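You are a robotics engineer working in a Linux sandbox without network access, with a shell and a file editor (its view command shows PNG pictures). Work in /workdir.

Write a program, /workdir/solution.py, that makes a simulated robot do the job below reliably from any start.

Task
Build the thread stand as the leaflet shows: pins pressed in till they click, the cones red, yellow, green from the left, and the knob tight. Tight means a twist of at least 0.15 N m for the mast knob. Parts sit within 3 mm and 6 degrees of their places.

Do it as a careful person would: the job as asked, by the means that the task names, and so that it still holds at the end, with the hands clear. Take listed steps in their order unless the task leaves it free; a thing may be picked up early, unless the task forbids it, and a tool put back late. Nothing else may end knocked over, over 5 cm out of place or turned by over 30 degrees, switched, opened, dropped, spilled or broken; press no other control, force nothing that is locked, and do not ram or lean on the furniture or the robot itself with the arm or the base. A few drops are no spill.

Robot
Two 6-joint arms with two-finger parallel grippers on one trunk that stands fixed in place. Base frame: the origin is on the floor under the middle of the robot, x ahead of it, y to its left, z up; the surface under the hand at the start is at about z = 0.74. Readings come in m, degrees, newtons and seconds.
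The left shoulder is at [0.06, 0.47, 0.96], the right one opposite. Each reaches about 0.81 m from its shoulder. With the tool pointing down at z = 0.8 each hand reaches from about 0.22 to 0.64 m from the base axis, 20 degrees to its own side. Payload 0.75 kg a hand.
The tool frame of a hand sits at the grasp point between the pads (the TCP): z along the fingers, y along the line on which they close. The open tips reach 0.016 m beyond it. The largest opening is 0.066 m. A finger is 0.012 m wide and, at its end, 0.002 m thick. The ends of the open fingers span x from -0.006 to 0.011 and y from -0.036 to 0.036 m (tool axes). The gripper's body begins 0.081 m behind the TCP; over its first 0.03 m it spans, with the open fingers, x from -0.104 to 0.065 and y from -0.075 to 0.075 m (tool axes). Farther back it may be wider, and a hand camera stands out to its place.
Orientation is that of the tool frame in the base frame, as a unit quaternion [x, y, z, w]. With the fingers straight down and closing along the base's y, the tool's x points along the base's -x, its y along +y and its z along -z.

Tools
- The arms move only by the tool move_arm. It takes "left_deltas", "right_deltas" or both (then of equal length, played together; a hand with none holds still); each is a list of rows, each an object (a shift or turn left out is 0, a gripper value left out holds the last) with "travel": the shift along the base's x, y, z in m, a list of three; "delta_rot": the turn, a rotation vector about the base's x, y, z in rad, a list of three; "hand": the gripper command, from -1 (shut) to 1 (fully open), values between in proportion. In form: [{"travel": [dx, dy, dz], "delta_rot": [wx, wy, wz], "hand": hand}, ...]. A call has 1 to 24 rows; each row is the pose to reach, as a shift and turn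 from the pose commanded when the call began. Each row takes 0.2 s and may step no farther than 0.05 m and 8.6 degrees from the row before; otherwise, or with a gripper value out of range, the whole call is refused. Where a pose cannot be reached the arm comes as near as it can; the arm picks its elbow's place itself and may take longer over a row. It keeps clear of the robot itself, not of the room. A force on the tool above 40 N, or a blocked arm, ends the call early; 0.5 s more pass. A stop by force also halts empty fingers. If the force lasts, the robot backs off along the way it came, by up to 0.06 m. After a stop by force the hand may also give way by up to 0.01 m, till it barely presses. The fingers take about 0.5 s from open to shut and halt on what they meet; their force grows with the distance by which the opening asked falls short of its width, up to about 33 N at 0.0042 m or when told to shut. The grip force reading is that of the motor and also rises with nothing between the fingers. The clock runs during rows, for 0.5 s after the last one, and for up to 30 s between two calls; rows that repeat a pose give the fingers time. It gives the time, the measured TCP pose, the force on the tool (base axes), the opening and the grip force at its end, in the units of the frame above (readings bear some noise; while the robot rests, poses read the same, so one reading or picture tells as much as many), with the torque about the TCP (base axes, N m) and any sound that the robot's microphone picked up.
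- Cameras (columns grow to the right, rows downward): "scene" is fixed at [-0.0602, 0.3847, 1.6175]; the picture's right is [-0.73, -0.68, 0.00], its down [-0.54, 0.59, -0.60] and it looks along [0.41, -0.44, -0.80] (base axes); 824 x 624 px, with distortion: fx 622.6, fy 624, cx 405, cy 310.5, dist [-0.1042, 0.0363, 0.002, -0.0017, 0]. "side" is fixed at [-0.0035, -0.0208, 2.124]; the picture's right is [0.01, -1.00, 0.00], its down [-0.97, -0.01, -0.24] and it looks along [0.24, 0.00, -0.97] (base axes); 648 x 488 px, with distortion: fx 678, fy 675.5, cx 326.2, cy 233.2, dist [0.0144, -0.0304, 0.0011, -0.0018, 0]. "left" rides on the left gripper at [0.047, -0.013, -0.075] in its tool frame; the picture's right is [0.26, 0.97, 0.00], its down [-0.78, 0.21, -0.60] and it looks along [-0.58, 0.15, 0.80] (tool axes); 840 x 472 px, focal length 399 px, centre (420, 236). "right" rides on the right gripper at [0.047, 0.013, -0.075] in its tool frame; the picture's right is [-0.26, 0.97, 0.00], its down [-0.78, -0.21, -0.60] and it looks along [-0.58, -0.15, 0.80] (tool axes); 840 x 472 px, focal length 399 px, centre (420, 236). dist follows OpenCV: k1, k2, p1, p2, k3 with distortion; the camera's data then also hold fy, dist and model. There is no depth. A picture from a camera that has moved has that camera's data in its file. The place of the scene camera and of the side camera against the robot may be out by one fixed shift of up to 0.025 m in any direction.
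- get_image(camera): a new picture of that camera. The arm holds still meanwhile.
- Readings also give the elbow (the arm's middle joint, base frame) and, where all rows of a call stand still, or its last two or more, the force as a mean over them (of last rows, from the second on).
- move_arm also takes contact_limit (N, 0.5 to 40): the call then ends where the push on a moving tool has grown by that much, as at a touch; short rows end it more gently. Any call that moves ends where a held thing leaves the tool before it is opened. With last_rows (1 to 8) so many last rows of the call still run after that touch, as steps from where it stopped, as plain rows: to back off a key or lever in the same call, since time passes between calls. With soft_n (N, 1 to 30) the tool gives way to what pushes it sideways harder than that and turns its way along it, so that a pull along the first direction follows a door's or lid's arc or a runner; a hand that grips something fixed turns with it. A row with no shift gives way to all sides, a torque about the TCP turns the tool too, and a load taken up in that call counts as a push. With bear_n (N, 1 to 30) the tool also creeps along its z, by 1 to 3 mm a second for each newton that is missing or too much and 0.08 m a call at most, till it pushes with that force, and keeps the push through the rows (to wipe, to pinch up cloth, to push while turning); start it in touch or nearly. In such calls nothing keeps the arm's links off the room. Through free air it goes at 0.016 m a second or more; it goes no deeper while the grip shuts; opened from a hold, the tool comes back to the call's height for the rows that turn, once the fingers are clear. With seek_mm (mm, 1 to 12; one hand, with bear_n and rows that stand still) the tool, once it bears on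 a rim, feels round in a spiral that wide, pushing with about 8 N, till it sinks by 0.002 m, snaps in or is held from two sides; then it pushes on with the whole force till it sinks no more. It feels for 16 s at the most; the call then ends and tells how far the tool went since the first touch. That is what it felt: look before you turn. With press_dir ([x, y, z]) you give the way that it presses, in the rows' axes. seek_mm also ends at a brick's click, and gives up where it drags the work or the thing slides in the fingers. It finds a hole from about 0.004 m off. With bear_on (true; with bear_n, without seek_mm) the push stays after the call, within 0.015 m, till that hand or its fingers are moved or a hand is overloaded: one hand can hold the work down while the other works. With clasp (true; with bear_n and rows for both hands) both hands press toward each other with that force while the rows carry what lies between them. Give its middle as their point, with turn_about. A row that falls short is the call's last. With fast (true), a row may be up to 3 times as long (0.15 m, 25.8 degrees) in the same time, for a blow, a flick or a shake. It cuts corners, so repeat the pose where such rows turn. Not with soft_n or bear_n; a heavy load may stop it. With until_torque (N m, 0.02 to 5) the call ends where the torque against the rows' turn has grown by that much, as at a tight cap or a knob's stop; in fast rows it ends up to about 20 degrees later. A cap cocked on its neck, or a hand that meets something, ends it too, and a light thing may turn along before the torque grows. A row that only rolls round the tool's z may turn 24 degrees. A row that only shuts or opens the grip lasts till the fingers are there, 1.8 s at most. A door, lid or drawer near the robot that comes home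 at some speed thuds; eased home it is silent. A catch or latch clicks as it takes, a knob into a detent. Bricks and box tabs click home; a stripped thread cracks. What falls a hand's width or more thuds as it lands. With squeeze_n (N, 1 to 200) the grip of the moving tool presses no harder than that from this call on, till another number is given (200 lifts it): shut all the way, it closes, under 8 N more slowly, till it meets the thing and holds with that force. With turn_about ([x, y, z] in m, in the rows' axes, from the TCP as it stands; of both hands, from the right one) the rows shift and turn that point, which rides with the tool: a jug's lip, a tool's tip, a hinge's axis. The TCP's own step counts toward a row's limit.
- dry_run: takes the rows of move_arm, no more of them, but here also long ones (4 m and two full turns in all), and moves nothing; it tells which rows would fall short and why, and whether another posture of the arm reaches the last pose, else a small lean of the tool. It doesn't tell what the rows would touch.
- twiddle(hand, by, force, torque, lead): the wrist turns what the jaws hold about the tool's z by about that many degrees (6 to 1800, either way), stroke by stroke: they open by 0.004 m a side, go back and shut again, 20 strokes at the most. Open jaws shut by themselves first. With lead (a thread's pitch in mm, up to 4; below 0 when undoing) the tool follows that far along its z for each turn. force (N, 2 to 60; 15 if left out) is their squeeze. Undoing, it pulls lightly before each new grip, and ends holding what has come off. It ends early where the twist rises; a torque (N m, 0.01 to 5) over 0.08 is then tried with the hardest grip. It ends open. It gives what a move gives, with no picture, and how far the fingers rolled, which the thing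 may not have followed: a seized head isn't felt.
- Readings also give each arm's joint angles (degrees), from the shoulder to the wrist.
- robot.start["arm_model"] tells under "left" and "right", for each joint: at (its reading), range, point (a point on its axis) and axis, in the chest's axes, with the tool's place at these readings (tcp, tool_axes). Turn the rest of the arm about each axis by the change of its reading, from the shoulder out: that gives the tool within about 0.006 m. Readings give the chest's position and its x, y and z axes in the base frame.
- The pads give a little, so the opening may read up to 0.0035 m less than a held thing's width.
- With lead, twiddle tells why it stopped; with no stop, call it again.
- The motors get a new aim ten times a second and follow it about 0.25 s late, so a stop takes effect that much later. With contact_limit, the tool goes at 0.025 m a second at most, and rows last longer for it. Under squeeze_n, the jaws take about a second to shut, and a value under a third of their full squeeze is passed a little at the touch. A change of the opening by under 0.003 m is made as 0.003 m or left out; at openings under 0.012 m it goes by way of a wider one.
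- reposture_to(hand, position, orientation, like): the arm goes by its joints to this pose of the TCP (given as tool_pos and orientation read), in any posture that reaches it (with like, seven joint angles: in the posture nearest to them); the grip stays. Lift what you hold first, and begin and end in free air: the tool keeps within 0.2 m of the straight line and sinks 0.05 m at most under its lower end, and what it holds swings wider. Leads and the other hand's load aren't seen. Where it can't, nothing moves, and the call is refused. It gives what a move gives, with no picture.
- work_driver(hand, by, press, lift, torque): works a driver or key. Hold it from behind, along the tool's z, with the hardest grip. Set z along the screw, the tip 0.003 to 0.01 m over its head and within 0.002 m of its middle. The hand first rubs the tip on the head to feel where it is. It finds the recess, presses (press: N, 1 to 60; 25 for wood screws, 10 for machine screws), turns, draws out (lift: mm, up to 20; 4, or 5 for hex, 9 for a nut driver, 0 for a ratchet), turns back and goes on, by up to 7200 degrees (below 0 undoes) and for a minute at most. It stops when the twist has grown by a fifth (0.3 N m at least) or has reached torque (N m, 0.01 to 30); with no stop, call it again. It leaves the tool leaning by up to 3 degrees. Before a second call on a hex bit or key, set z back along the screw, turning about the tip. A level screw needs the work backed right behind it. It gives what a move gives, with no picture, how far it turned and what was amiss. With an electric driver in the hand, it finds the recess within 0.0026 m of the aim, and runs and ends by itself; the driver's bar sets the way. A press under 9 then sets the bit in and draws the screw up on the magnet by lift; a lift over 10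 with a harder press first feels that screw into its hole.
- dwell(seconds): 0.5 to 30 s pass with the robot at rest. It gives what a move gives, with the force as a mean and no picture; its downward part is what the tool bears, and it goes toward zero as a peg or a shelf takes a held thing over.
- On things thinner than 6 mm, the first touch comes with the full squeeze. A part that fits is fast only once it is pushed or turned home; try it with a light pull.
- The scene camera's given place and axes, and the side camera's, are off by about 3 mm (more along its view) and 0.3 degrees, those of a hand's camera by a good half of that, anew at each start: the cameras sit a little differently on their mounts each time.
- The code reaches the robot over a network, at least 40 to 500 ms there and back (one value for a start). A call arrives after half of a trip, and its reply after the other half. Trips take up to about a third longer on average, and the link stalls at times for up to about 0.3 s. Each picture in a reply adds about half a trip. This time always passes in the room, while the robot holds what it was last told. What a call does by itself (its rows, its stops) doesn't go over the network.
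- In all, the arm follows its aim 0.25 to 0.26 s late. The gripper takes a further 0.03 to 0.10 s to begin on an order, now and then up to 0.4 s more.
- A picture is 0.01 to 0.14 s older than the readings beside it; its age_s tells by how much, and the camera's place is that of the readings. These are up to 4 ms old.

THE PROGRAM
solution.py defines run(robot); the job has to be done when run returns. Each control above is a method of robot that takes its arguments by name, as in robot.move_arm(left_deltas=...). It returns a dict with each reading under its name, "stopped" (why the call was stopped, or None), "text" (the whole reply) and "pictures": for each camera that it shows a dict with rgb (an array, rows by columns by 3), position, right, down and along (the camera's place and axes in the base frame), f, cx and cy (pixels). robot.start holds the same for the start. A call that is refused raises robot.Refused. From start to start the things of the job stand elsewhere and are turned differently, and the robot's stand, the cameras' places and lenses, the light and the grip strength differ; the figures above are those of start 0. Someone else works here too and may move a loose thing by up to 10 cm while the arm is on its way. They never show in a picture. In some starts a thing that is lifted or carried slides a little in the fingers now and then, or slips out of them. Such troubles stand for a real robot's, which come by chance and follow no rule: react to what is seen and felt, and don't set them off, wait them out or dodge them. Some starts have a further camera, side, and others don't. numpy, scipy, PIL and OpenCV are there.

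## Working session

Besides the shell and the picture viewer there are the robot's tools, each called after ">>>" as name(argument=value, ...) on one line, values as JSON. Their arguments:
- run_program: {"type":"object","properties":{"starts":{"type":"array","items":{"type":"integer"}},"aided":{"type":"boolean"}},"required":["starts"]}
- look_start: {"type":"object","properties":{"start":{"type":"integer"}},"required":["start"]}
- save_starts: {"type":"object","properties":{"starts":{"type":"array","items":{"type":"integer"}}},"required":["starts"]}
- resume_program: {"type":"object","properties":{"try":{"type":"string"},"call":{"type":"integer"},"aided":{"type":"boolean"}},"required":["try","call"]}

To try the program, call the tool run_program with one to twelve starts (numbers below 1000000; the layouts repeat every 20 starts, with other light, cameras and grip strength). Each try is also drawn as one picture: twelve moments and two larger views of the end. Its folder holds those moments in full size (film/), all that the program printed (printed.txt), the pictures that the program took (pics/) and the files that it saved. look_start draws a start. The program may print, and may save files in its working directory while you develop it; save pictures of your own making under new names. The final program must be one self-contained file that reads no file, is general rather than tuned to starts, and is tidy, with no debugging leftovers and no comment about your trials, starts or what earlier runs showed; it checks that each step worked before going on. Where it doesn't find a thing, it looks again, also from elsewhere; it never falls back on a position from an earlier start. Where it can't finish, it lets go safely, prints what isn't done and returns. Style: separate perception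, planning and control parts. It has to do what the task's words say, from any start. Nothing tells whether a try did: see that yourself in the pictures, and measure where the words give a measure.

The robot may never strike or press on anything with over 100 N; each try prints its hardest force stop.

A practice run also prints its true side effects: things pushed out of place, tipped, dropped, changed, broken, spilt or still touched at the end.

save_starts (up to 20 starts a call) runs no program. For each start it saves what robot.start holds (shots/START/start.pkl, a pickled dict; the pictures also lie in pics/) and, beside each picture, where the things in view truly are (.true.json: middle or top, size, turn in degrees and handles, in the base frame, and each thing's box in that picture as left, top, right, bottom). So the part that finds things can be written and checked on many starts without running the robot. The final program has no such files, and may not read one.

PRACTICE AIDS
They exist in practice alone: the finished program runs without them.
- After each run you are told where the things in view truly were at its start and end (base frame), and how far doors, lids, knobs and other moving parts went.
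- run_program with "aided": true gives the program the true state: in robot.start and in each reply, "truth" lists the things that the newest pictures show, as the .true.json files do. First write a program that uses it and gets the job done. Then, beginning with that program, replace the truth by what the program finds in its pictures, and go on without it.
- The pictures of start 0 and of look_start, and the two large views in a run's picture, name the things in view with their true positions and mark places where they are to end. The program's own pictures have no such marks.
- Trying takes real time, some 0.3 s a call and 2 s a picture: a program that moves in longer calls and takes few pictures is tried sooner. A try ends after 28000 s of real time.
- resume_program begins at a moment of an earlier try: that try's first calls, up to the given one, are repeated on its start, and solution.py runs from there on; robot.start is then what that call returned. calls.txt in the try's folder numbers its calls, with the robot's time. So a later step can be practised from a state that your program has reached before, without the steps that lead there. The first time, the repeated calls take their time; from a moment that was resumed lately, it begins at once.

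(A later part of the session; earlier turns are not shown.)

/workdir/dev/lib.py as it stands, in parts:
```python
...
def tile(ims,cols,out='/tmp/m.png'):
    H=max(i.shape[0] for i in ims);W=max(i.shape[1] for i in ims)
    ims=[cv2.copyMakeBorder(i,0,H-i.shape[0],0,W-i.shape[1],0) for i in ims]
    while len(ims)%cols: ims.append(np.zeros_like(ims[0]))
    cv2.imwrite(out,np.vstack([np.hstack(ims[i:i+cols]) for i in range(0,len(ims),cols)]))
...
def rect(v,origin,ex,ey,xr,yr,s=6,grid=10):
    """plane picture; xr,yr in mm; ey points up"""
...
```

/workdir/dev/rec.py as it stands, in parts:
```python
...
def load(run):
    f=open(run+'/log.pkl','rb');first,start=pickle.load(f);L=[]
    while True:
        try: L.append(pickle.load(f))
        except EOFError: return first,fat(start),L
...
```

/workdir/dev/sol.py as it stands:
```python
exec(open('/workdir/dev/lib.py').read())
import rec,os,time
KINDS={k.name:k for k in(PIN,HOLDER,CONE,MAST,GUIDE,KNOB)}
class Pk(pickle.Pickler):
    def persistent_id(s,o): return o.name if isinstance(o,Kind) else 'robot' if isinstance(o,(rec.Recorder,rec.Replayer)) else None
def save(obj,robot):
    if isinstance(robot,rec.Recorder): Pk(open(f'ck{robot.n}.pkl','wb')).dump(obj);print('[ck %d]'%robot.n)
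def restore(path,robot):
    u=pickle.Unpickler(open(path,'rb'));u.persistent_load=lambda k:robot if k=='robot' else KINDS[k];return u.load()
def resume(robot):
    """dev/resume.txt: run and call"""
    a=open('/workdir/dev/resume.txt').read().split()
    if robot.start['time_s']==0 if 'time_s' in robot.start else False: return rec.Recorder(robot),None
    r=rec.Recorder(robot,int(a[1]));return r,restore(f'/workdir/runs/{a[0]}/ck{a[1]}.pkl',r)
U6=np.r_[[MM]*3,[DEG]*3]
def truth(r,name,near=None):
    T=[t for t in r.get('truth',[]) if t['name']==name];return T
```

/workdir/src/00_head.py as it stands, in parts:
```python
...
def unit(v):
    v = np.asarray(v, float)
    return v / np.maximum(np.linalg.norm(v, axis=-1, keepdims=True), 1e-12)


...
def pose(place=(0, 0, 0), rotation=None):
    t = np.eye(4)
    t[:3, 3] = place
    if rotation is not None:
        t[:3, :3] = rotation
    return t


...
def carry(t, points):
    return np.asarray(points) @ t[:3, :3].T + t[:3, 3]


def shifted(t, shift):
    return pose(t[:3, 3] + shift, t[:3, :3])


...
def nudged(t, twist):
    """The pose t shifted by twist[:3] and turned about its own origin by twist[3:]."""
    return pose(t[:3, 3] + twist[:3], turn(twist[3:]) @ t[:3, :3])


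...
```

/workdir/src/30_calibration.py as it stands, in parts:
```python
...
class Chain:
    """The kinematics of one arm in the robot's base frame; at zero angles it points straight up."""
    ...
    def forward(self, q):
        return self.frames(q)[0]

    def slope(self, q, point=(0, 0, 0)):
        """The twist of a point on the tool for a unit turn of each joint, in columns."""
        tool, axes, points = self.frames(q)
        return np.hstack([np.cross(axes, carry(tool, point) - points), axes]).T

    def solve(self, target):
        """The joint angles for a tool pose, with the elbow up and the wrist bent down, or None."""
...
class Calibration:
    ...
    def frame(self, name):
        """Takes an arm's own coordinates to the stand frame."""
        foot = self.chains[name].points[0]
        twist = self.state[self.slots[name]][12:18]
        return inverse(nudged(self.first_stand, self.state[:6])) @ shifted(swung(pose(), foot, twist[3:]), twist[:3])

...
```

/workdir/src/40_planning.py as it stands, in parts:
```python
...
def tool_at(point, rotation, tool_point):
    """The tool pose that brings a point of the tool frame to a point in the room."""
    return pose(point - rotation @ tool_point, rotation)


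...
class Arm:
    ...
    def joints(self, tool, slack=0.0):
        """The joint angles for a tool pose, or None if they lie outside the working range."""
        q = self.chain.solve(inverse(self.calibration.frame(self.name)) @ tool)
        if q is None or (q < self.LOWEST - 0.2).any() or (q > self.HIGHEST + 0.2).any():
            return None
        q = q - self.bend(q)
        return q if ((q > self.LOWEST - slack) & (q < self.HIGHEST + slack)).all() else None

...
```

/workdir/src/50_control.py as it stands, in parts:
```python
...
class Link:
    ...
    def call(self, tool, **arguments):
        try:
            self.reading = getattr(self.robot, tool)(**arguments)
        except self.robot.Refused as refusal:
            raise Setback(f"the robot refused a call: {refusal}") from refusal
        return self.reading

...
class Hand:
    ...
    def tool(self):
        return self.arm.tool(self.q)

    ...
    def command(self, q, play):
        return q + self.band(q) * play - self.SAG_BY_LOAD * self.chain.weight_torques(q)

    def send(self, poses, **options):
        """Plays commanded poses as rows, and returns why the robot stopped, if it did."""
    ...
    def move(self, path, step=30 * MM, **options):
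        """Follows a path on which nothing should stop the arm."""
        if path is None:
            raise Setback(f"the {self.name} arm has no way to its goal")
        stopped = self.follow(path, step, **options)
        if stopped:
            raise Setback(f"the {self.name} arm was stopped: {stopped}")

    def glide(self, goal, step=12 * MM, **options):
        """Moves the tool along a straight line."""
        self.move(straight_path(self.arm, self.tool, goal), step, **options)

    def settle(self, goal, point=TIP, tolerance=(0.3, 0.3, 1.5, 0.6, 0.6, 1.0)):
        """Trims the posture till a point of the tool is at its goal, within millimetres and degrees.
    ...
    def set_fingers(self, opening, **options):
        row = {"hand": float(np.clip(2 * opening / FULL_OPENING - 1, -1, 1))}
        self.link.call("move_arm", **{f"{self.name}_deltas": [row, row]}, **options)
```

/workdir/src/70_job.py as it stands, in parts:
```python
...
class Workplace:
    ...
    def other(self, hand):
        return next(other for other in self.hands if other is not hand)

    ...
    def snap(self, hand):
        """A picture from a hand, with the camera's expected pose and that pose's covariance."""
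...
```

>>> resume_program(try="010_start0", call=61, aided=true)

```text
start 0: the program ran to its end; ended at 153 s after 29 calls; force stops 0; side effects: cs pin1 is still touched; picture: runs/013_start0/film.png
truly, at the start (base frame, m): cone holder middle [0.345, -0.22, 0.764], turned -90.0 degrees; serger cone middle [0.412, 0.172, 0.801], turned -51.0 degrees; cone holder middle [0.383, -0.287, 0.764], turned 86.0 degrees; serger cone middle [0.518, 0.277, 0.801], turned 43.0 degrees; cone holder middle [0.345, -0.36, 0.764], turned -90.0 degrees; serger cone middle [0.29, 0.2, 0.801], turned -90.0 degrees; square mast middle [0.43, -0.288, 0.766], turned 2.0 degrees; thread guide middle [0.509, -0.285, 0.763], turned 90.0 degrees; spool pin middle [0.27, -0.22, 0.795], turned -90.0 degrees; spool pin middle [0.27, -0.28, 0.795], turned -90.0 degrees; spool pin middle [0.27, -0.34, 0.795], turned -90.0 degrees; mast knob middle [0.262, 0.267, 0.757], turned 21.0 degrees; stand base middle [0.372, -0.02, 0.772], turned -90.0 degrees; cone stand board middle [0.38, -0.02, 0.751], turned -90.0 degrees; thread stand leaflet middle [0.625, -0.02, 0.883], turned -90.0 degrees
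truly, at the end (base frame, m): cone holder middle [0.345, -0.22, 0.764], turned -90.0 degrees; serger cone middle [0.412, 0.172, 0.801], turned -51.0 degrees; cone holder middle [0.383, -0.287, 0.764], turned 86.0 degrees; serger cone middle [0.518, 0.277, 0.801], turned 43.0 degrees; cone holder middle [0.345, -0.36, 0.764], turned -90.0 degrees; serger cone middle [0.29, 0.2, 0.801], turned -90.0 degrees; square mast middle [0.43, -0.288, 0.766], turned 21.0 degrees; thread guide middle [0.509, -0.285, 0.763], turned 90.0 degrees; spool pin middle [0.27, -0.22, 0.795], turned -90.0 degrees; spool pin middle [0.349, -0.108, 0.798], turned -83.0 degrees; spool pin middle [0.27, -0.34, 0.795], turned -90.0 degrees; mast knob middle [0.262, 0.267, 0.757], turned 21.0 degrees; cone stand board middle [0.38, -0.02, 0.751], turned -90.0 degrees; stand base middle [0.372, -0.02, 0.772], turned -90.0 degrees; thread stand leaflet middle [0.625, -0.02, 0.883], turned -90.0 degrees
a foot [2.01 0.68 9.68] lean 0.7 F [-1.6, -2.8, 3.2] w 0.0106  
b foot [ 0.39 -1.35  4.04] lean 0.6 F [-2.1, -2.7, 1.0] w 0.0106  
c foot [ 0.17 -1.39  0.8 ] lean 0.6 F [1.8, 2.4, 4.2] w 0.0106  
d foot [ 0.13 -0.68 -1.35] lean 0.5 F [1.3, 0.9, 7.7] w 0.0106  
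0 foot [ 0.19 -0.76 -2.6 ] lean 0.6 F [-1.08, -0.95, 11.05] w 0.0106  
1 foot [ 0.25 -0.76 -4.53] lean 0.3 F [0.52, 0.54, 11.67] w 0.0106  
2 foot [ 0.1  -0.68 -5.25] lean 0.2 F [-3.45, -3.65, 15.74] w 0.0106  
3 foot [ 0.05 -0.7  -5.66] lean 0.2 F [-5.84, -5.97, 18.16] w 0.0106  
4 foot [ 0.21 -0.61 -5.77] lean 0.2 F [-1.0, -0.84, 20.68] w 0.0106  
5 foot [ 0.45 -0.26 -6.22] lean 0.0 F [-1.83, -1.02, 23.41] w 0.0106  
6 foot [ 0.26 -0.83 -8.47] lean 0.2 F [-1.53, -0.79, 24.75] w 0.0106  
7 foot [ 0.47 -0.67 -9.72] lean 0.1 F [2.17, 3.01, 25.25] w 0.0106  
8 foot [ -0.72  -2.02 -13.34] lean 0.2 F [0.35, 1.69, 24.2] w 0.0106  
9 foot [ -2.24  -3.32 -17.3 ] lean 0.6 F [2.19, 3.31, 25.3] w 0.0106  
10 foot [ -2.36  -3.39 -21.89] lean 0.7 F [-0.19, 0.97, 25.2] w 0.0106  
11 foot [ -2.71  -3.51 -25.99] lean 0.8 F [-2.9, -1.15, 23.29] w 0.0106  ['heard: snap']
```

View /workdir/runs/013_start0/v.png

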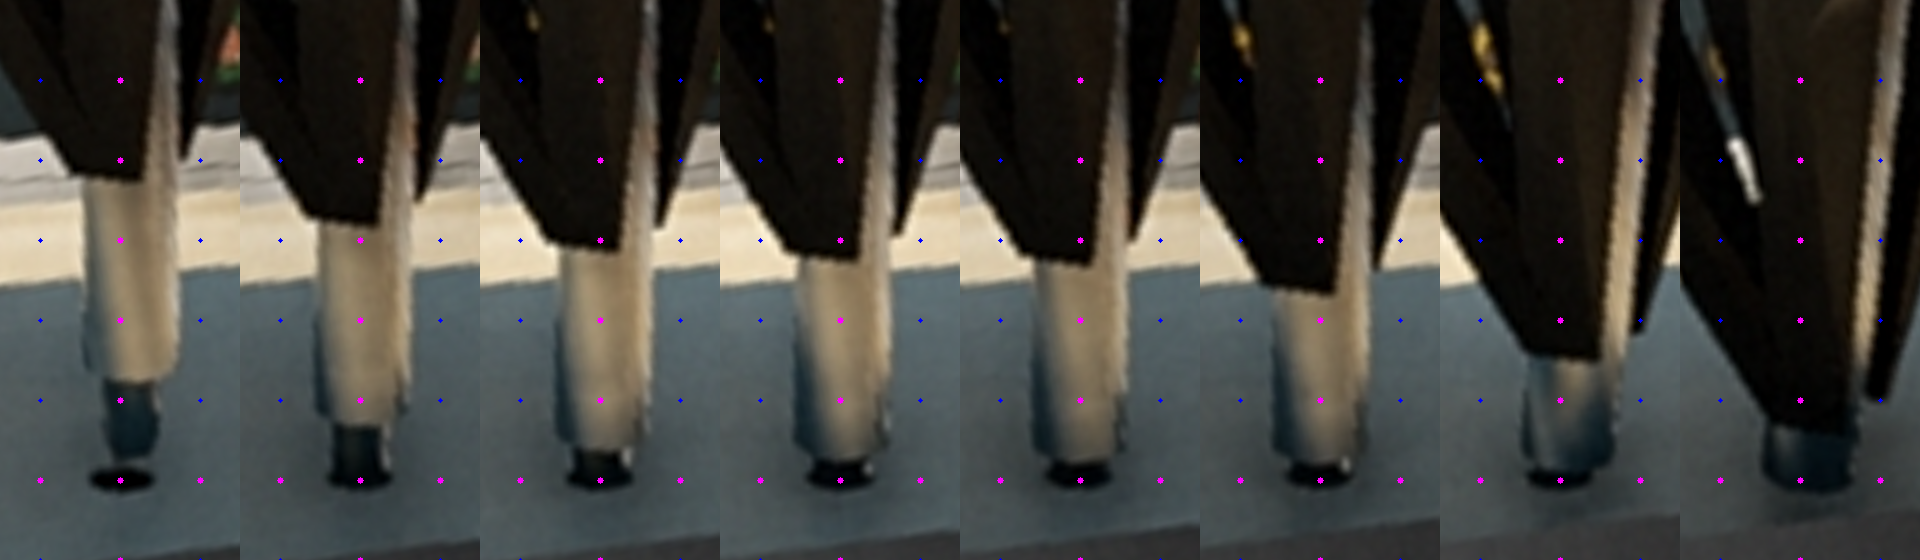

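```bash
cd /workdir; python3 - <<'E'
import sys;sys.path.insert(0,'/workdir/dev')
import rec
f,s,L=rec.load('runs/013_start0')
r=[l for l in L if l[1]=='move_arm'][-1][3]
print({k:v for k,v in r.items() if k not in('truth','text')})
for n,name,a,r in L:
    if r.get('truth'): print(n,[t for t in r['truth'] if t['name']=='spool pin' and t['centre'][1]>-.15])
E
```

```text
{'stopped': None, 'time_s': 152.3, 'left_tool_pos': [0.1936, -0.0629, 0.8443], 'left_orientation': [0.193, 0.903, -0.079, 0.375], 'left_wrist_force': [-0.7, -1.7, 1.4], 'left_mean force': [0.19, -0.14, 1.31], 'left_wrist_torque': [0.05, 0.02, 0.07], 'left_width': 0.066, 'left_gripper_force': 0.0, 'left_joint angles': [89.5, 37.9, 0.0, 87.6, -57.9, 49.5, 103.0], 'left_elbow': [0.0618, 0.239, 1.16], 'right_tool_pos': [0.3548, -0.1138, 0.7901], 'right_orientation': [-0.348, 0.937, -0.001, -0.046], 'right_wrist_force': [-2.6, -1.0, 22.7], 'right_mean force': [-2.9, -1.15, 23.29], 'right_wrist_torque': [-0.05, 0.03, -0.01], 'right_width': 0.0106, 'right_gripper_force': 33.1, 'right_joint angles': [49.3, 38.1, 0.0, 86.5, 3.0, 60.2, 6.9], 'right_elbow': [0.211, -0.294, 1.1589], "right joints allow a turn about the tool's z of": [160.0, -180.0], 'chest position': [-0.0001, 0.0002, 0.9601], 'chest axes': [[1.0, 0.0, 0.0002], [0.0, 1.0, -0.0001], [-0.0002, 0.0001, 1.0]], 'heard': 'snap', 'pictures': {}}
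62 [{'name': 'spool pin', 'centre': [0.353, -0.104, 0.817], 'size': [0.012, 0.012, 0.087], 'yaw': -90.0, 'tilt': 1, 'foot_top_z': [0.774, 0.861]}]
63 [{'name': 'spool pin', 'centre': [0.351, -0.105, 0.813], 'size': [0.012, 0.012, 0.087], 'yaw': -90.0, 'tilt': 0, 'foot_top_z': [0.769, 0.856]}]
64 [{'name': 'spool pin', 'centre': [0.352, -0.106, 0.812], 'size': [0.012, 0.012, 0.087], 'yaw': -90.0, 'tilt': 0, 'foot_top_z': [0.769, 0.856]}]
65 [{'name': 'spool pin', 'centre': [0.351, -0.105, 0.812], 'size': [0.012, 0.012, 0.087], 'yaw': -90.0, 'tilt': 0, 'foot_top_z': [0.769, 0.856]}]
66 [{'name': 'spool pin', 'centre': [0.351, -0.105, 0.812], 'size': [0.012, 0.012, 0.087], 'yaw': -90.0, 'tilt': 0, 'foot_top_z': [0.768, 0.855]}]
67 [{'name': 'spool pin', 'centre': [0.351, -0.105, 0.812], 'size': [0.012, 0.012, 0.087], 'yaw': -90.0, 'tilt': 0, 'foot_top_z': [0.768, 0.855]}]
68 [{'name': 'spool pin', 'centre': [0.352, -0.106, 0.812], 'size': [0.012, 0.012, 0.087], 'yaw': -90.0, 'tilt': 1, 'foot_top_z': [0.768, 0.855]}]
69 [{'name': 'spool pin', 'centre': [0.352, -0.106, 0.812], 'size': [0.012, 0.012, 0.087], 'yaw': -90.0, 'tilt': 1, 'foot_top_z': [0.768, 0.855]}]
70 [{'name': 'spool pin', 'centre': [0.352, -0.106, 0.808], 'size': [0.012, 0.012, 0.087], 'yaw': -90.0, 'tilt': 1, 'foot_top_z': [0.765, 0.852]}]
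71 [{'name': 'spool pin', 'centre': [0.351, -0.106, 0.806], 'size': [0.012, 0.012, 0.087], 'yaw': -89.0, 'tilt': 1, 'foot_top_z': [0.763, 0.85]}]
72 [{'name': 'spool pin', 'centre': [0.351, -0.106, 0.806], 'size': [0.012, 0.012, 0.087], 'yaw': -89.0, 'tilt': 1, 'foot_top_z': [0.763, 0.85]}]
73 [{'name': 'spool pin', 'centre': [0.351, -0.106, 0.805], 'size': [0.012, 0.012, 0.087], 'yaw': -89.0, 'tilt': 1, 'foot_top_z': [0.761, 0.849]}]
74 [{'name': 'spool pin', 'centre': [0.352, -0.106, 0.803], 'size': [0.012, 0.012, 0.087], 'yaw': -89.0, 'tilt': 1, 'foot_top_z': [0.76, 0.847]}]
75 [{'name': 'spool pin', 'centre': [0.352, -0.106, 0.803], 'size': [0.012, 0.012, 0.087], 'yaw': -89.0, 'tilt': 1, 'foot_top_z': [0.76, 0.847]}]
76 [{'name': 'spool pin', 'centre': [0.352, -0.106, 0.803], 'size': [0.012, 0.012, 0.087], 'yaw': -89.0, 'tilt': 1, 'foot_top_z': [0.759, 0.846]}]
77 [{'name': 'spool pin', 'centre': [0.352, -0.105, 0.802], 'size': [0.012, 0.012, 0.087], 'yaw': -89.0, 'tilt': 1, 'foot_top_z': [0.759, 0.846]}]
78 [{'name': 'spool pin', 'centre': [0.352, -0.105, 0.802], 'size': [0.012, 0.012, 0.087], 'yaw': -89.0, 'tilt': 1, 'foot_top_z': [0.759, 0.846]}]
79 [{'name': 'spool pin', 'centre': [0.352, -0.105, 0.802], 'size': [0.012, 0.012, 0.087], 'yaw': -89.0, 'tilt': 1, 'foot_top_z': [0.758, 0.846]}]
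80 [{'name': 'spool pin', 'centre': [0.352, -0.105, 0.802], 'size': [0.012, 0.012, 0.087], 'yaw': -89.0, 'tilt': 0, 'foot_top_z': [0.758, 0.845]}]
81 [{'name': 'spool pin', 'centre': [0.352, -0.105, 0.802], 'size': [0.012, 0.012, 0.087], 'yaw': -89.0, 'tilt': 0, 'foot_top_z': [0.758, 0.845]}]
82 [{'name': 'spool pin', 'centre': [0.352, -0.105, 0.801], 'size': [0.012, 0.012, 0.087], 'yaw': -89.0, 'tilt': 1, 'foot_top_z': [0.758, 0.845]}]
83 [{'name': 'spool pin', 'centre': [0.352, -0.105, 0.801], 'size': [0.012, 0.012, 0.087], 'yaw': -89.0, 'tilt': 1, 'foot_top_z': [0.758, 0.845]}]
84 [{'name': 'spool pin', 'centre': [0.352, -0.105, 0.801], 'size': [0.012, 0.012, 0.087], 'yaw': -89.0, 'tilt': 1, 'foot_top_z': [0.758, 0.845]}]
85 [{'name': 'spool pin', 'centre': [0.35, -0.107, 0.801], 'size': [0.012, 0.012, 0.087], 'yaw': -88.0, 'tilt': 4, 'foot_top_z': [0.757, 0.845]}]
86 [{'name': 'spool pin', 'centre': [0.349, -0.108, 0.801], 'size': [0.012, 0.012, 0.087], 'yaw': -87.0, 'tilt': 6, 'foot_top_z': [0.757, 0.845]}]
87 [{'name': 'spool pin', 'centre': [0.349, -0.108, 0.801], 'size': [0.012, 0.012, 0.087], 'yaw': -87.0, 'tilt': 6, 'foot_top_z': [0.757, 0.845]}]
88 [{'name': 'spool pin', 'centre': [0.348, -0.109, 0.8], 'size': [0.012, 0.012, 0.087], 'yaw': -86.0, 'tilt': 7, 'foot_top_z': [0.756, 0.844]}]
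89 [{'name': 'spool pin', 'centre': [0.349, -0.108, 0.798], 'size': [0.012, 0.012, 0.087], 'yaw': -83.0, 'tilt': 7, 'foot_top_z': [0.754, 0.842]}]
90 [{'name': 'spool pin', 'centre': [0.349, -0.108, 0.798], 'size': [0.012, 0.012, 0.087], 'yaw': -83.0, 'tilt': 7, 'foot_top_z': [0.754, 0.842]}]
```

```bash
cd /workdir; cat >> dev/sol.py <<'E'
def tpin(r,name='spool pin',f=lambda t:abs(t['centre'][1])<.18 and t['centre'][0]>.33): return [(t['centre'],t.get('tilt'),t.get('foot_top_z')) for t in r.get('truth',[]) if t['name']==name and f(t)]
E
cat > dev/exp.py <<'E'
import sys;sys.path.insert(0,'/workdir/dev')
from sol import *
def run(robot):
    robot,(w,tr)=resume(robot);h=tr.hand
    h.set_fingers(26*MM);print(tpin(w.link.reading))
    h.send([shifted(h.aim,z*MM*Z) for z in(10,20,40,60,60)]);print(tpin(w.link.reading))
    w.link.call('dwell',seconds=3);print(tpin(w.link.reading))
E
```

```text
(no output)
```

>>> resume_program(try="013_start0", call=90, aided=true)

```text
start 0: the program ran to its end; ended at 159 s after 3 calls; force stops 1, the hardest at 40 N; side effects: none; picture: runs/014_start0/film.png
truly, at the start (base frame, m): cone holder middle [0.345, -0.22, 0.764], turned -90.0 degrees; serger cone middle [0.412, 0.172, 0.801], turned -51.0 degrees; cone holder middle [0.383, -0.287, 0.764], turned 86.0 degrees; serger cone middle [0.518, 0.277, 0.801], turned 43.0 degrees; cone holder middle [0.345, -0.36, 0.764], turned -90.0 degrees; serger cone middle [0.29, 0.2, 0.801], turned -90.0 degrees; square mast middle [0.43, -0.288, 0.766], turned 2.0 degrees; thread guide middle [0.509, -0.285, 0.763], turned 90.0 degrees; spool pin middle [0.27, -0.22, 0.795], turned -90.0 degrees; spool pin middle [0.27, -0.28, 0.795], turned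 -90.0 degrees; spool pin middle [0.27, -0.34, 0.795], turned -90.0 degrees; mast knob middle [0.262, 0.267, 0.757], turned 21.0 degrees; stand base middle [0.372, -0.02, 0.772], turned -90.0 degrees; cone stand board middle [0.38, -0.02, 0.751], turned -90.0 degrees; thread stand leaflet middle [0.625, -0.02, 0.883], turned -90.0 degrees
truly, at the end (base frame, m): cone holder middle [0.345, -0.22, 0.764], turned -90.0 degrees; serger cone middle [0.412, 0.172, 0.801], turned -51.0 degrees; cone holder middle [0.383, -0.287, 0.764], turned 86.0 degrees; serger cone middle [0.518, 0.277, 0.801], turned 43.0 degrees; cone holder middle [0.345, -0.36, 0.764], turned -90.0 degrees; serger cone middle [0.29, 0.2, 0.801], turned -90.0 degrees; square mast middle [0.43, -0.288, 0.766], turned -1.0 degrees; thread guide middle [0.509, -0.285, 0.763], turned 90.0 degrees; spool pin middle [0.27, -0.22, 0.795], turned -90.0 degrees; spool pin middle [0.349, -0.108, 0.798], turned -83.0 degrees; spool pin middle [0.27, -0.34, 0.795], turned -90.0 degrees; mast knob middle [0.262, 0.267, 0.757], turned 21.0 degrees; stand base middle [0.372, -0.02, 0.772], turned -90.0 degrees; cone stand board middle [0.38, -0.02, 0.751], turned -90.0 degrees; thread stand leaflet middle [0.625, -0.02, 0.883], turned -90.0 degrees
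[([0.349, -0.108, 0.798], 7, [0.754, 0.842])]
[([0.349, -0.108, 0.798], 7, [0.754, 0.842])]
[([0.349, -0.108, 0.798], 7, [0.754, 0.842])]
```

```bash
cd /workdir; cat > dev/exp.py <<'E'
import sys;sys.path.insert(0,'/workdir/dev')
from sol import *
def run(robot):
    robot,(w,tr)=resume(robot);w.link.reading=robot.start
    h=tr.hand;o=w.other(h);ims=[]
    def st(tag):
        r=w.link.reading;p=h.tool@h.hold
        print(tag,'foot',(p[:3,3]-HOLES[2])/MM,'F',r.get('right_mean force',r['right_wrist_force']),r.get('heard',''),tpin(r))
    def pic():
        v=w.snap(o)[0]
        ims.append(rect(v,HOLES[2],unit(np.cross(HOLES[2]-v.eye,Z)),Z,(-12,12),(-5,40),s=12))
    pic()
    for s in (2,4,8,16,30):
        w.link.call('dwell',seconds=s);st(s);pic()
    tile(ims,8,'v.png')
E
```

```text
(no output)
```

>>> resume_program(try="013_start0", call=80, aided=true)

```text
start 0: the program ran to its end; ended at 209 s after 11 calls; force stops 0; side effects: cs pin1 is still touched; picture: runs/015_start0/film.png
truly, at the start (base frame, m): cone holder middle [0.345, -0.22, 0.764], turned -90.0 degrees; serger cone middle [0.412, 0.172, 0.801], turned -51.0 degrees; cone holder middle [0.383, -0.287, 0.764], turned 86.0 degrees; serger cone middle [0.518, 0.277, 0.801], turned 43.0 degrees; cone holder middle [0.345, -0.36, 0.764], turned -90.0 degrees; serger cone middle [0.29, 0.2, 0.801], turned -90.0 degrees; square mast middle [0.43, -0.288, 0.766], turned 2.0 degrees; thread guide middle [0.509, -0.285, 0.763], turned 90.0 degrees; spool pin middle [0.27, -0.22, 0.795], turned -90.0 degrees; spool pin middle [0.27, -0.28, 0.795], turned -90.0 degrees; spool pin middle [0.27, -0.34, 0.795], turned -90.0 degrees; mast knob middle [0.262, 0.267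, 0.757], turned 21.0 degrees; stand base middle [0.372, -0.02, 0.772], turned -90.0 degrees; cone stand board middle [0.38, -0.02, 0.751], turned -90.0 degrees; thread stand leaflet middle [0.625, -0.02, 0.883], turned -90.0 degrees
truly, at the end (base frame, m): cone holder middle [0.345, -0.22, 0.764], turned -90.0 degrees; serger cone middle [0.412, 0.172, 0.801], turned -51.0 degrees; cone holder middle [0.383, -0.287, 0.764], turned 86.0 degrees; serger cone middle [0.518, 0.277, 0.801], turned 43.0 degrees; cone holder middle [0.345, -0.36, 0.764], turned -90.0 degrees; serger cone middle [0.29, 0.2, 0.801], turned -90.0 degrees; square mast middle [0.43, -0.288, 0.766], turned 23.0 degrees; thread guide middle [0.509, -0.285, 0.763], turned 90.0 degrees; spool pin middle [0.27, -0.22, 0.795], turned -90.0 degrees; spool pin middle [0.352, -0.105, 0.801], turned -89.0 degrees; spool pin middle [0.27, -0.34, 0.795], turned -90.0 degrees; mast knob middle [0.262, 0.267, 0.757], turned 21.0 degrees; cone stand board middle [0.38, -0.02, 0.751], turned -90.0 degrees; stand base middle [0.372, -0.02, 0.772], turned -90.0 degrees; thread stand leaflet middle [0.625, -0.02, 0.883], turned -90.0 degrees
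2 foot [ 0.45 -0.27 -6.56] F [-1.76, -1.23, 23.74]  [([0.352, -0.105, 0.802], 0, [0.758, 0.845])]
4 foot [ 0.6  -0.19 -6.76] F [-1.58, -1.08, 23.63]  [([0.352, -0.105, 0.802], 0, [0.758, 0.845])]
8 foot [ 0.68 -0.16 -7.11] F [-1.42, -0.83, 23.24]  [([0.352, -0.105, 0.801], 0, [0.758, 0.845])]
16 foot [ 0.67 -0.17 -7.54] F [-0.99, -0.41, 22.95]  [([0.352, -0.105, 0.801], 0, [0.758, 0.845])]
30 foot [ 0.88 -0.32 -7.86] F [-0.61, 0.01, 22.45]  [([0.352, -0.105, 0.801], 0, [0.758, 0.845])]
```

```bash
cd /workdir; cat > dev/exp.py <<'E'
import sys;sys.path.insert(0,'/workdir/dev')
from sol import *
MODE=open('/workdir/dev/mode.txt').read().split()
def run(robot):
    robot,(w,tr)=resume(robot);w.link.reading=robot.start
    h=tr.hand;o=w.other(h);ims=[];R=h.arm.calibration.frame(h.name)[:3,:3]
    def st(tag):
        r=w.link.reading;p=carry(h.tool,TIP)
        print(tag,'tip',(p-HOLES[2])/MM,'F',r.get('right_mean force',r['right_wrist_force']),'w',r['right_width'],r.get('heard',''),r['stopped'] or '',tpin(r))
    def pic():
        v=w.snap(o)[0]
        ims.append(rect(v,HOLES[2],unit(np.cross(HOLES[2]-v.eye,Z)),Z,(-15,15),(-5,105),s=7))
    # unload
    qc=h.chain.solve(h.aim);S=h.chain.slope(h.q,PINCH);h.aim=h.chain.forward(h.q);t=h.chain.forward(h.q-h.GIVE*(S[:3].T@(R.T@(-15*Z))))
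    h.send([t]*2);st('unl');h.play[:]=0;h.aim=h.chain.forward(h.command(h.q,h.play))
    h.set_fingers(26*MM);st('open');pic()
    rot=h.tool[:3,:3];top=HOLES[2]+82*MM*Z
    if MODE[0]=='C':
        goal=tool_at(top-float(MODE[1])*MM*Z,rot,TIP)
        h.glide(shifted(goal,12*MM*Z));h.glide(shifted(goal,1*MM*Z));h.settle(goal,tolerance=(.4,.4,.5,.6,.6,1));st('at');h.set_fingers(0);st('shut');pic()
    else:
        goal=tool_at(top,rot,TIP)
        h.glide(shifted(goal,20*MM*Z));h.set_fingers(0);h.glide(shifted(goal,5*MM*Z));h.settle(shifted(goal,3*MM*Z),tolerance=(.3,.3,1,.6,.6,1));st('at');h.move([h.arm.joints(shifted(h.tool,-4*MM*Z))]);st('on');pic()
    qc=h.chain.solve(h.aim)
    for k in range(12):
        q=h.q;S=h.chain.slope(q,TIP)
        miss=gap(goal@pose(TIP),h.tool@pose(TIP));miss[2]=0
        qc=qc+h.GIVE*(S[:3].T@(R.T@(-4*Z)))+0.7*np.linalg.solve(S,np.kron(np.eye(2),R.T)@miss)
        t=h.chain.forward(qc);h.send([t]*3);st(k);r=w.link.reading
        if k%2: pic()
        if r.get('heard') or r['stopped'] or r['right_mean force'][2]>35: break
    pic();tile(ims,9,'v.png')
E
echo "C 3.5" > dev/mode.txt
```

```text
(no output)
```

>>> resume_program(try="013_start0", call=77, aided=true)

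```text
start 0: the program ran to its end; ended at 155 s after 13 calls; force stops 0; side effects: none; picture: runs/016_start0/film.png
truly, at the start (base frame, m): cone holder middle [0.345, -0.22, 0.764], turned -90.0 degrees; serger cone middle [0.412, 0.172, 0.801], turned -51.0 degrees; cone holder middle [0.383, -0.287, 0.764], turned 86.0 degrees; serger cone middle [0.518, 0.277, 0.801], turned 43.0 degrees; cone holder middle [0.345, -0.36, 0.764], turned -90.0 degrees; serger cone middle [0.29, 0.2, 0.801], turned -90.0 degrees; square mast middle [0.43, -0.288, 0.766], turned 2.0 degrees; thread guide middle [0.509, -0.285, 0.763], turned 90.0 degrees; spool pin middle [0.27, -0.22, 0.795], turned -90.0 degrees; spool pin middle [0.27, -0.28, 0.795], turned -90.0 degrees; spool pin middle [0.27, -0.34, 0.795], turned -90.0 degrees; mast knob middle [0.262, 0.267, 0.757], turned 21.0 degrees; stand base middle [0.372, -0.02, 0.772], turned -90.0 degrees; cone stand board middle [0.38, -0.02, 0.751], turned -90.0 degrees; thread stand leaflet middle [0.625, -0.02, 0.883], turned -90.0 degrees
truly, at the end (base frame, m): cone holder middle [0.345, -0.22, 0.764], turned -90.0 degrees; serger cone middle [0.412, 0.172, 0.801], turned -51.0 degrees; cone holder middle [0.383, -0.287, 0.764], turned 86.0 degrees; serger cone middle [0.518, 0.277, 0.801], turned 43.0 degrees; cone holder middle [0.345, -0.36, 0.764], turned -90.0 degrees; serger cone middle [0.29, 0.2, 0.801], turned -90.0 degrees; square mast middle [0.43, -0.288, 0.766], turned -1.0 degrees; thread guide middle [0.509, -0.285, 0.763], turned 90.0 degrees; spool pin middle [0.27, -0.22, 0.795], turned -90.0 degrees; spool pin middle [0.353, -0.106, 0.802], turned -89.0 degrees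; spool pin middle [0.27, -0.34, 0.795], turned -90.0 degrees; mast knob middle [0.262, 0.267, 0.757], turned 21.0 degrees; stand base middle [0.372, -0.02, 0.772], turned -90.0 degrees; cone stand board middle [0.38, -0.02, 0.751], turned -90.0 degrees; thread stand leaflet middle [0.625, -0.02, 0.883], turned -90.0 degrees
unl tip [-0.9  -0.76 29.03] F [-5.8, -7.9, 1.6] w 0.0106   [([0.352, -0.106, 0.802], 1, [0.759, 0.846])]
open tip [-1.71 -1.55 29.19] F [-5.49, -6.36, 0.91] w 0.0264   [([0.352, -0.106, 0.802], 1, [0.759, 0.846])]
at tip [ 0.13 -0.19 78.12] F [-7.7, -7.7, -0.8] w 0.0264   [([0.352, -0.106, 0.802], 1, [0.759, 0.846])]
shut tip [ 0.49 -0.01 79.11] F [-5.89, -6.29, 1.55] w 0.0067   [([0.352, -0.105, 0.802], 1, [0.759, 0.846])]
0 tip [ 3.01  0.06 80.56] F [-4.97, -5.49, 6.52] w 0.0  stopped in row 3 (right hand): the held thing left the tool; the commanded pose is now the measured one [([0.353, -0.106, 0.802], 2, [0.758, 0.845])]
```

```bash
cd /workdir; echo "A" > dev/mode.txt
```

```text
(no output)
```

>>> resume_program(try="013_start0", call=77, aided=true)

```text
start 0: the program ran to its end; ended at 167 s after 25 calls; force stops 0; side effects: cs pin1 is still touched; picture: runs/017_start0/film.png
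truly, at the start (base frame, m): cone holder middle [0.345, -0.22, 0.764], turned -90.0 degrees; serger cone middle [0.412, 0.172, 0.801], turned -51.0 degrees; cone holder middle [0.383, -0.287, 0.764], turned 86.0 degrees; serger cone middle [0.518, 0.277, 0.801], turned 43.0 degrees; cone holder middle [0.345, -0.36, 0.764], turned -90.0 degrees; serger cone middle [0.29, 0.2, 0.801], turned -90.0 degrees; square mast middle [0.43, -0.288, 0.766], turned 2.0 degrees; thread guide middle [0.509, -0.285, 0.763], turned 90.0 degrees; spool pin middle [0.27, -0.22, 0.795], turned -90.0 degrees; spool pin middle [0.27, -0.28, 0.795], turned -90.0 degrees; spool pin middle [0.27, -0.34, 0.795], turned -90.0 degrees; mast knob middle [0.262, 0.267, 0.757], turned 21.0 degrees; stand base middle [0.372, -0.02, 0.772], turned -90.0 degrees; cone stand board middle [0.38, -0.02, 0.751], turned -90.0 degrees; thread stand leaflet middle [0.625, -0.02, 0.883], turned -90.0 degrees
truly, at the end (base frame, m): cone holder middle [0.345, -0.22, 0.764], turned -90.0 degrees; serger cone middle [0.412, 0.172, 0.801], turned -51.0 degrees; cone holder middle [0.383, -0.287, 0.764], turned 86.0 degrees; serger cone middle [0.518, 0.277, 0.801], turned 43.0 degrees; cone holder middle [0.345, -0.36, 0.764], turned -90.0 degrees; serger cone middle [0.29, 0.2, 0.801], turned -90.0 degrees; square mast middle [0.43, -0.288, 0.766], turned 22.0 degrees; thread guide middle [0.509, -0.285, 0.763], turned 90.0 degrees; spool pin middle [0.27, -0.22, 0.795], turned -90.0 degrees; spool pin middle [0.352, -0.105, 0.798], turned -89.0 degrees; spool pin middle [0.27, -0.34, 0.795], turned -90.0 degrees; mast knob middle [0.262, 0.267, 0.757], turned 21.0 degrees; stand base middle [0.372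, -0.02, 0.772], turned -90.0 degrees; cone stand board middle [0.38, -0.02, 0.751], turned -90.0 degrees; thread stand leaflet middle [0.625, -0.02, 0.883], turned -90.0 degrees
unl tip [-0.9  -0.76 29.03] F [-5.9, -8.0, 1.5] w 0.0106   [([0.352, -0.106, 0.802], 1, [0.759, 0.846])]
open tip [-1.71 -1.55 29.19] F [-5.49, -6.37, 0.9] w 0.0264   [([0.352, -0.106, 0.802], 1, [0.759, 0.846])]
at tip [ 1.55 -0.69 86.08] F [-0.6, -0.1, -6.5] w 0.0   [([0.352, -0.106, 0.802], 1, [0.759, 0.846])]
on tip [ 1.17 -0.15 82.62] F [4.6, 4.6, 1.7] w 0.0   [([0.352, -0.106, 0.802], 1, [0.759, 0.846])]
0 tip [ 0.32 -2.97 81.1 ] F [-6.39, -7.75, 2.47] w 0.0   [([0.352, -0.106, 0.802], 1, [0.759, 0.846])]
1 tip [ 1.68 -1.94 81.26] F [-6.36, -8.23, 6.42] w 0.0   [([0.353, -0.105, 0.802], 1, [0.759, 0.846])]
2 tip [ 2.01 -1.11 81.03] F [-5.37, -7.1, 9.72] w 0.0   [([0.353, -0.105, 0.802], 1, [0.759, 0.846])]
3 tip [ 3.25  0.16 80.87] F [3.96, 3.19, 16.46] w 0.0   [([0.353, -0.104, 0.802], 2, [0.758, 0.846])]
4 tip [ 1.13  1.25 80.85] F [2.89, 2.95, 19.09] w 0.0   [([0.352, -0.104, 0.802], 2, [0.758, 0.846])]
5 tip [ 0.56  1.34 80.65] F [3.89, 4.02, 21.89] w 0.0   [([0.352, -0.104, 0.802], 2, [0.758, 0.845])]
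6 tip [ 0.45 -2.27 76.58] F [5.77, 6.35, 24.76] w 0.0 snap  [([0.352, -0.105, 0.798], 0, [0.754, 0.841])]
```

View /workdir/runs/017_start0/v.png

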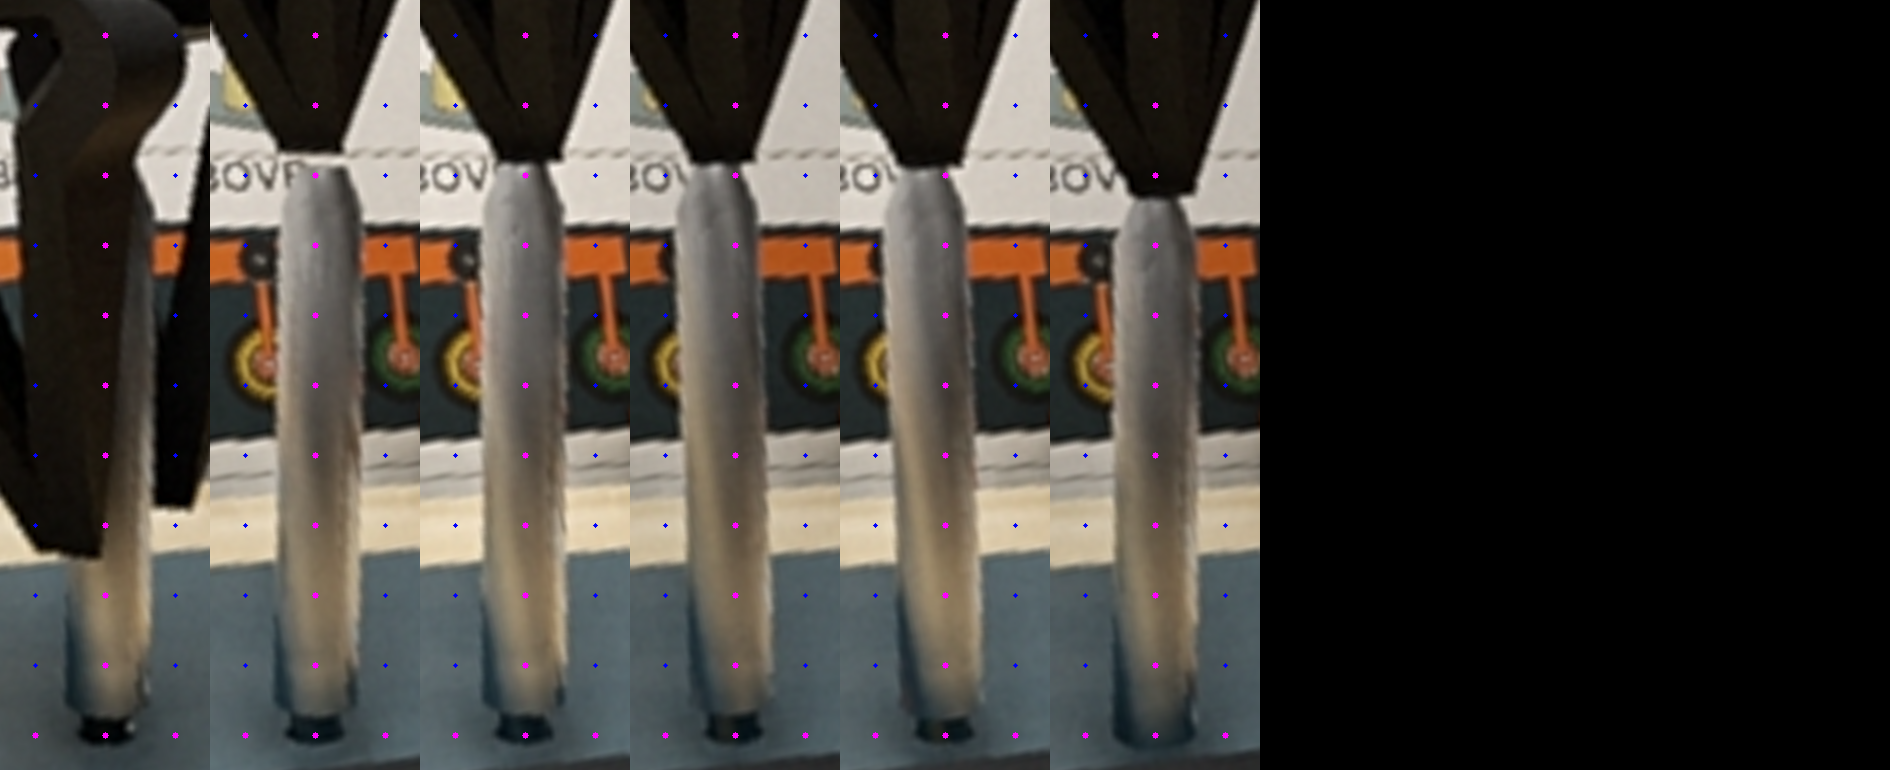

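View /workdir/runs/016_start0/v.png

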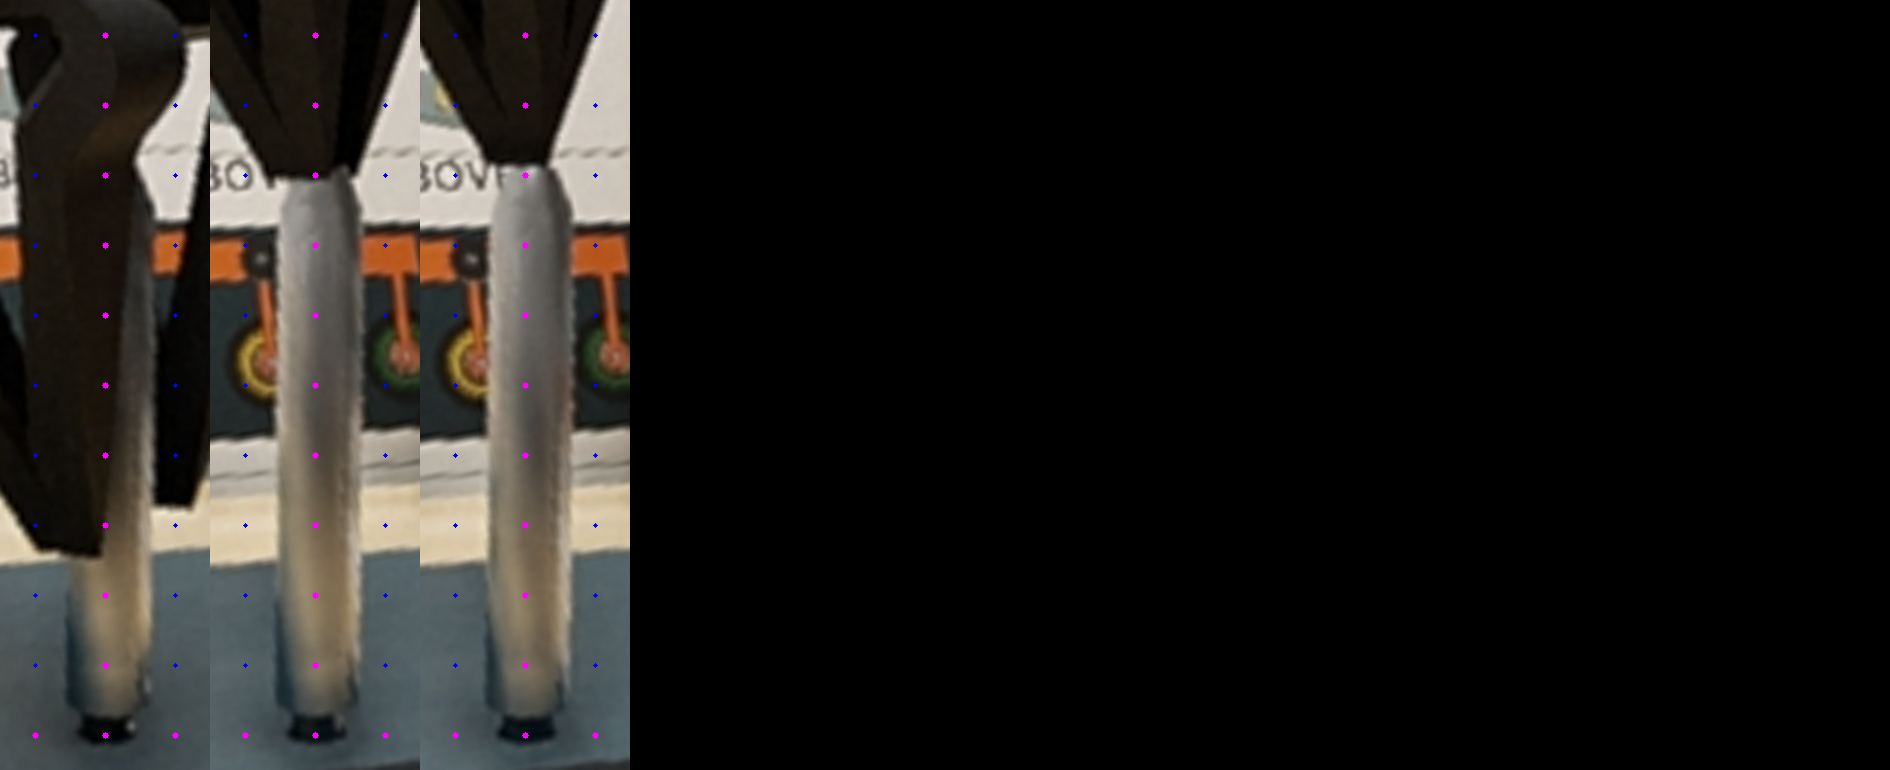

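```bash
cd /workdir/dev; cat > fine.py <<'E'
from sol import *
from scipy.spatial.transform import Rotation
def refine(ch,r,name):
    q=np.radians(r[name+'_joint angles'])[JOINTS];sl=ch.slope(q)[:3]
    return q+sl.T@np.linalg.solve(sl@sl.T+.03*np.eye(3),r[name+'_tool_pos']-ch.forward(q)[:3,3])
def series(run,name,n0=0,n1=999):
    s0=rec.load('/workdir/runs/010_start0')[1];ch=Chain(s0,name)
    f,s,L=rec.load('/workdir/runs/'+run);qp=refine(ch,s,name) if name+'_joint angles' in s else None
    for n,nm,a,r in L:
        if name+'_joint angles' not in r: continue
        q=refine(ch,r,name);rows=a.get(name+'_deltas');dc=np.zeros(6)
        if rows and qp is not None:
            row=rows[-1];dc=ch.solve(nudged(ch.forward(qp),np.r_[row.get('travel',[0,0,0]),row.get('delta_rot',[0,0,0])]))-qp
        if qp is not None and n0<=n<=n1: print(n,r['time_s'],len(rows or []),'cmd',dc/DEG,'did',(q-qp)/DEG,np.array(r[name+'_tool_pos'])*1000)
        qp=q
if __name__=='__main__':
    series('013_start0','right',62,71);print();series('017_start0','right',78,95);print();series('015_start0','left');print(); series('013_start0','left',62,70)
E
python3 fine.py
```

```text
62 126.2 2 cmd [ 0.09  0.5  -0.28  0.41  1.18 -0.45] did [-0.03  0.14  0.    0.39  0.33 -0.4 ] [ 358.5 -110.4  825.6]
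63 127.3 2 cmd [ 0.08  0.58 -0.01  0.1   0.   -0.  ] did [ 0.05  0.55  0.01  0.42 -0.02  0.  ] [ 356.4 -110.2  821.1]
64 128.4 2 cmd [-0.    0.   -0.   -0.59 -0.    0.46] did [-0.03  0.03  0.01 -0.51 -0.01  0.4 ] [ 357.7 -111.5  820.7]
65 129.4 2 cmd [ 0.16 -0.   -0.01  0.   -0.    0.  ] did [0.21 0.04 0.   0.   0.03 0.  ] [ 356.2 -110.6  820.5]
66 130.5 2 cmd [-0.   -0.   -0.05 -0.17 -0.    0.12] did [0.   0.02 0.01 0.   0.   0.  ] [ 356.1 -110.7  820.3]
67 131.6 2 cmd [-0.   -0.   -0.08 -0.11 -0.    0.07] did [ 0.    0.01  0.01  0.    0.01 -0.1 ] [ 356.  -110.8  820.2]
68 132.7 2 cmd [-0.   -0.   -0.1  -0.11 -0.    0.16] did [ 0.04  0.02  0.01 -0.52  0.    0.4 ] [ 356.9 -111.8  819.9]
70 134.0 2 cmd [-0.    0.42  0.75 -0.   -0.86  0.  ] did [ 0.01  0.28  0.2   0.   -0.49  0.  ] [ 356.7 -111.9  816.7]
71 135.1 2 cmd [-0.    0.51  0.17 -0.01 -0.67  0.  ] did [ 0.05  0.19  0.12  0.02 -0.46  0.  ] [ 356.7 -111.2  814.5]

79 161.2 3 cmd [ 0.03  0.39  0.29  0.16 -0.22 -0.04] did [ 0.03  0.19 -0.28  0.01  0.12  0.1 ] [ 359.3 -110.9  862.2]
80 162.4 3 cmd [ 0.    0.26  0.51  0.15 -0.33 -0.11] did [-0.01  0.    0.01 -0.01 -0.49  0.  ] [ 360.5 -109.8  862. ]
82 164.0 3 cmd [ 0.01  0.26  0.53  0.14  0.01 -0.09] did [ 0.02 -0.    0.02  0.61  0.12 -0.4 ] [ 358.5 -108.7  862.1]
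83 165.3 3 cmd [-0.    0.24  0.53 -0.31 -0.1   0.16] did [ 0.06 -0.01  0.07 -0.01 -0.02  0.2 ] [ 358.  -108.6  861.9]
85 166.9 3 cmd [-0.05  0.26  0.49 -0.3  -0.09  0.02] did [-0.02  0.16  0.58 -0.61 -0.25  0.3 ] [ 357.9 -112.   857.7]

63 146.7 0 cmd [0. 0. 0. 0. 0. 0.] did [ 0.01  0.03  0.03 -0.09  0.    0.  ] [193.7 -63.1 845. ]
65 151.6 0 cmd [0. 0. 0. 0. 0. 0.] did [-0.02  0.03  0.02  0.    0.    0.  ] [193.9 -62.9 844.6]
67 160.6 0 cmd [0. 0. 0. 0. 0. 0.] did [-0.03 -0.    0.09  0.01 -0.12  0.  ] [193.9 -62.7 844.1]
69 177.6 0 cmd [0. 0. 0. 0. 0. 0.] did [-0.01  0.05  0.02  0.    0.03  0.  ] [194.  -62.3 843.6]
71 208.5 0 cmd [0. 0. 0. 0. 0. 0.] did [-0.    0.03  0.    0.   -0.01  0.  ] [194.  -62.3 843.3]

62 126.2 0 cmd [0. 0. 0. 0. 0. 0.] did [-0.    0.01 -0.01 -0.   -0.01  0.  ] [194.  -62.6 846.5]
63 127.3 0 cmd [0. 0. 0. 0. 0. 0.] did [-0.    0.01 -0.01 -0.   -0.01  0.  ] [194.  -62.7 846.4]
64 128.4 0 cmd [0. 0. 0. 0. 0. 0.] did [ 0.01  0.03 -0.05  0.02  0.01  0.  ] [193.9 -62.8 846.3]
65 129.4 0 cmd [0. 0. 0. 0. 0. 0.] did [0. 0. 0. 0. 0. 0.] [193.9 -62.8 846.3]
66 130.5 0 cmd [0. 0. 0. 0. 0. 0.] did [-0.    0.01 -0.01 -0.   -0.01  0.  ] [193.9 -62.9 846.2]
67 131.6 0 cmd [0. 0. 0. 0. 0. 0.] did [ 0.    0.03 -0.02 -0.01  0.01  0.  ] [193.9 -62.9 846.1]
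68 132.7 0 cmd [0. 0. 0. 0. 0. 0.] did [-0.    0.   -0.01 -0.   -0.01  0.  ] [193.9 -63.  846.1]
70 134.0 0 cmd [0. 0. 0. 0. 0. 0.] did [ 0.03  0.02  0.02 -0.    0.01  0.  ] [193.7 -62.9 845.8]
```

```bash
cd /workdir; echo "010_start0 61" > dev/resume.txt; cat > dev/exp.py <<'E'
import sys;sys.path.insert(0,'/workdir/dev')
from sol import *
def run(robot):
    robot,(w,tr)=resume(robot)
    h=tr.hand;h.aim=h.chain.forward(h.command(h.q,h.play));h.glide(shifted(h.tool,25*MM*Z));out=[]
    qc=h.chain.solve(h.aim)
    for js in ((0,1),(2,5),(3,4)):
        for k in [1]*22+[-1]*30:
            for j in js: qc[j]+=k*(0.1 if j==1 else 0.06)*DEG
            h.send([h.chain.forward(qc)]*2);r=w.link.reading
            out.append((qc.copy(),np.radians(r['right_joint angles'])[JOINTS],np.array(r['right_tool_pos']),h.chain.slope(h.q),r['time_s']))
    pickle.dump(out,open('D.pkl','wb'))
E
```

```text
(no output)
```

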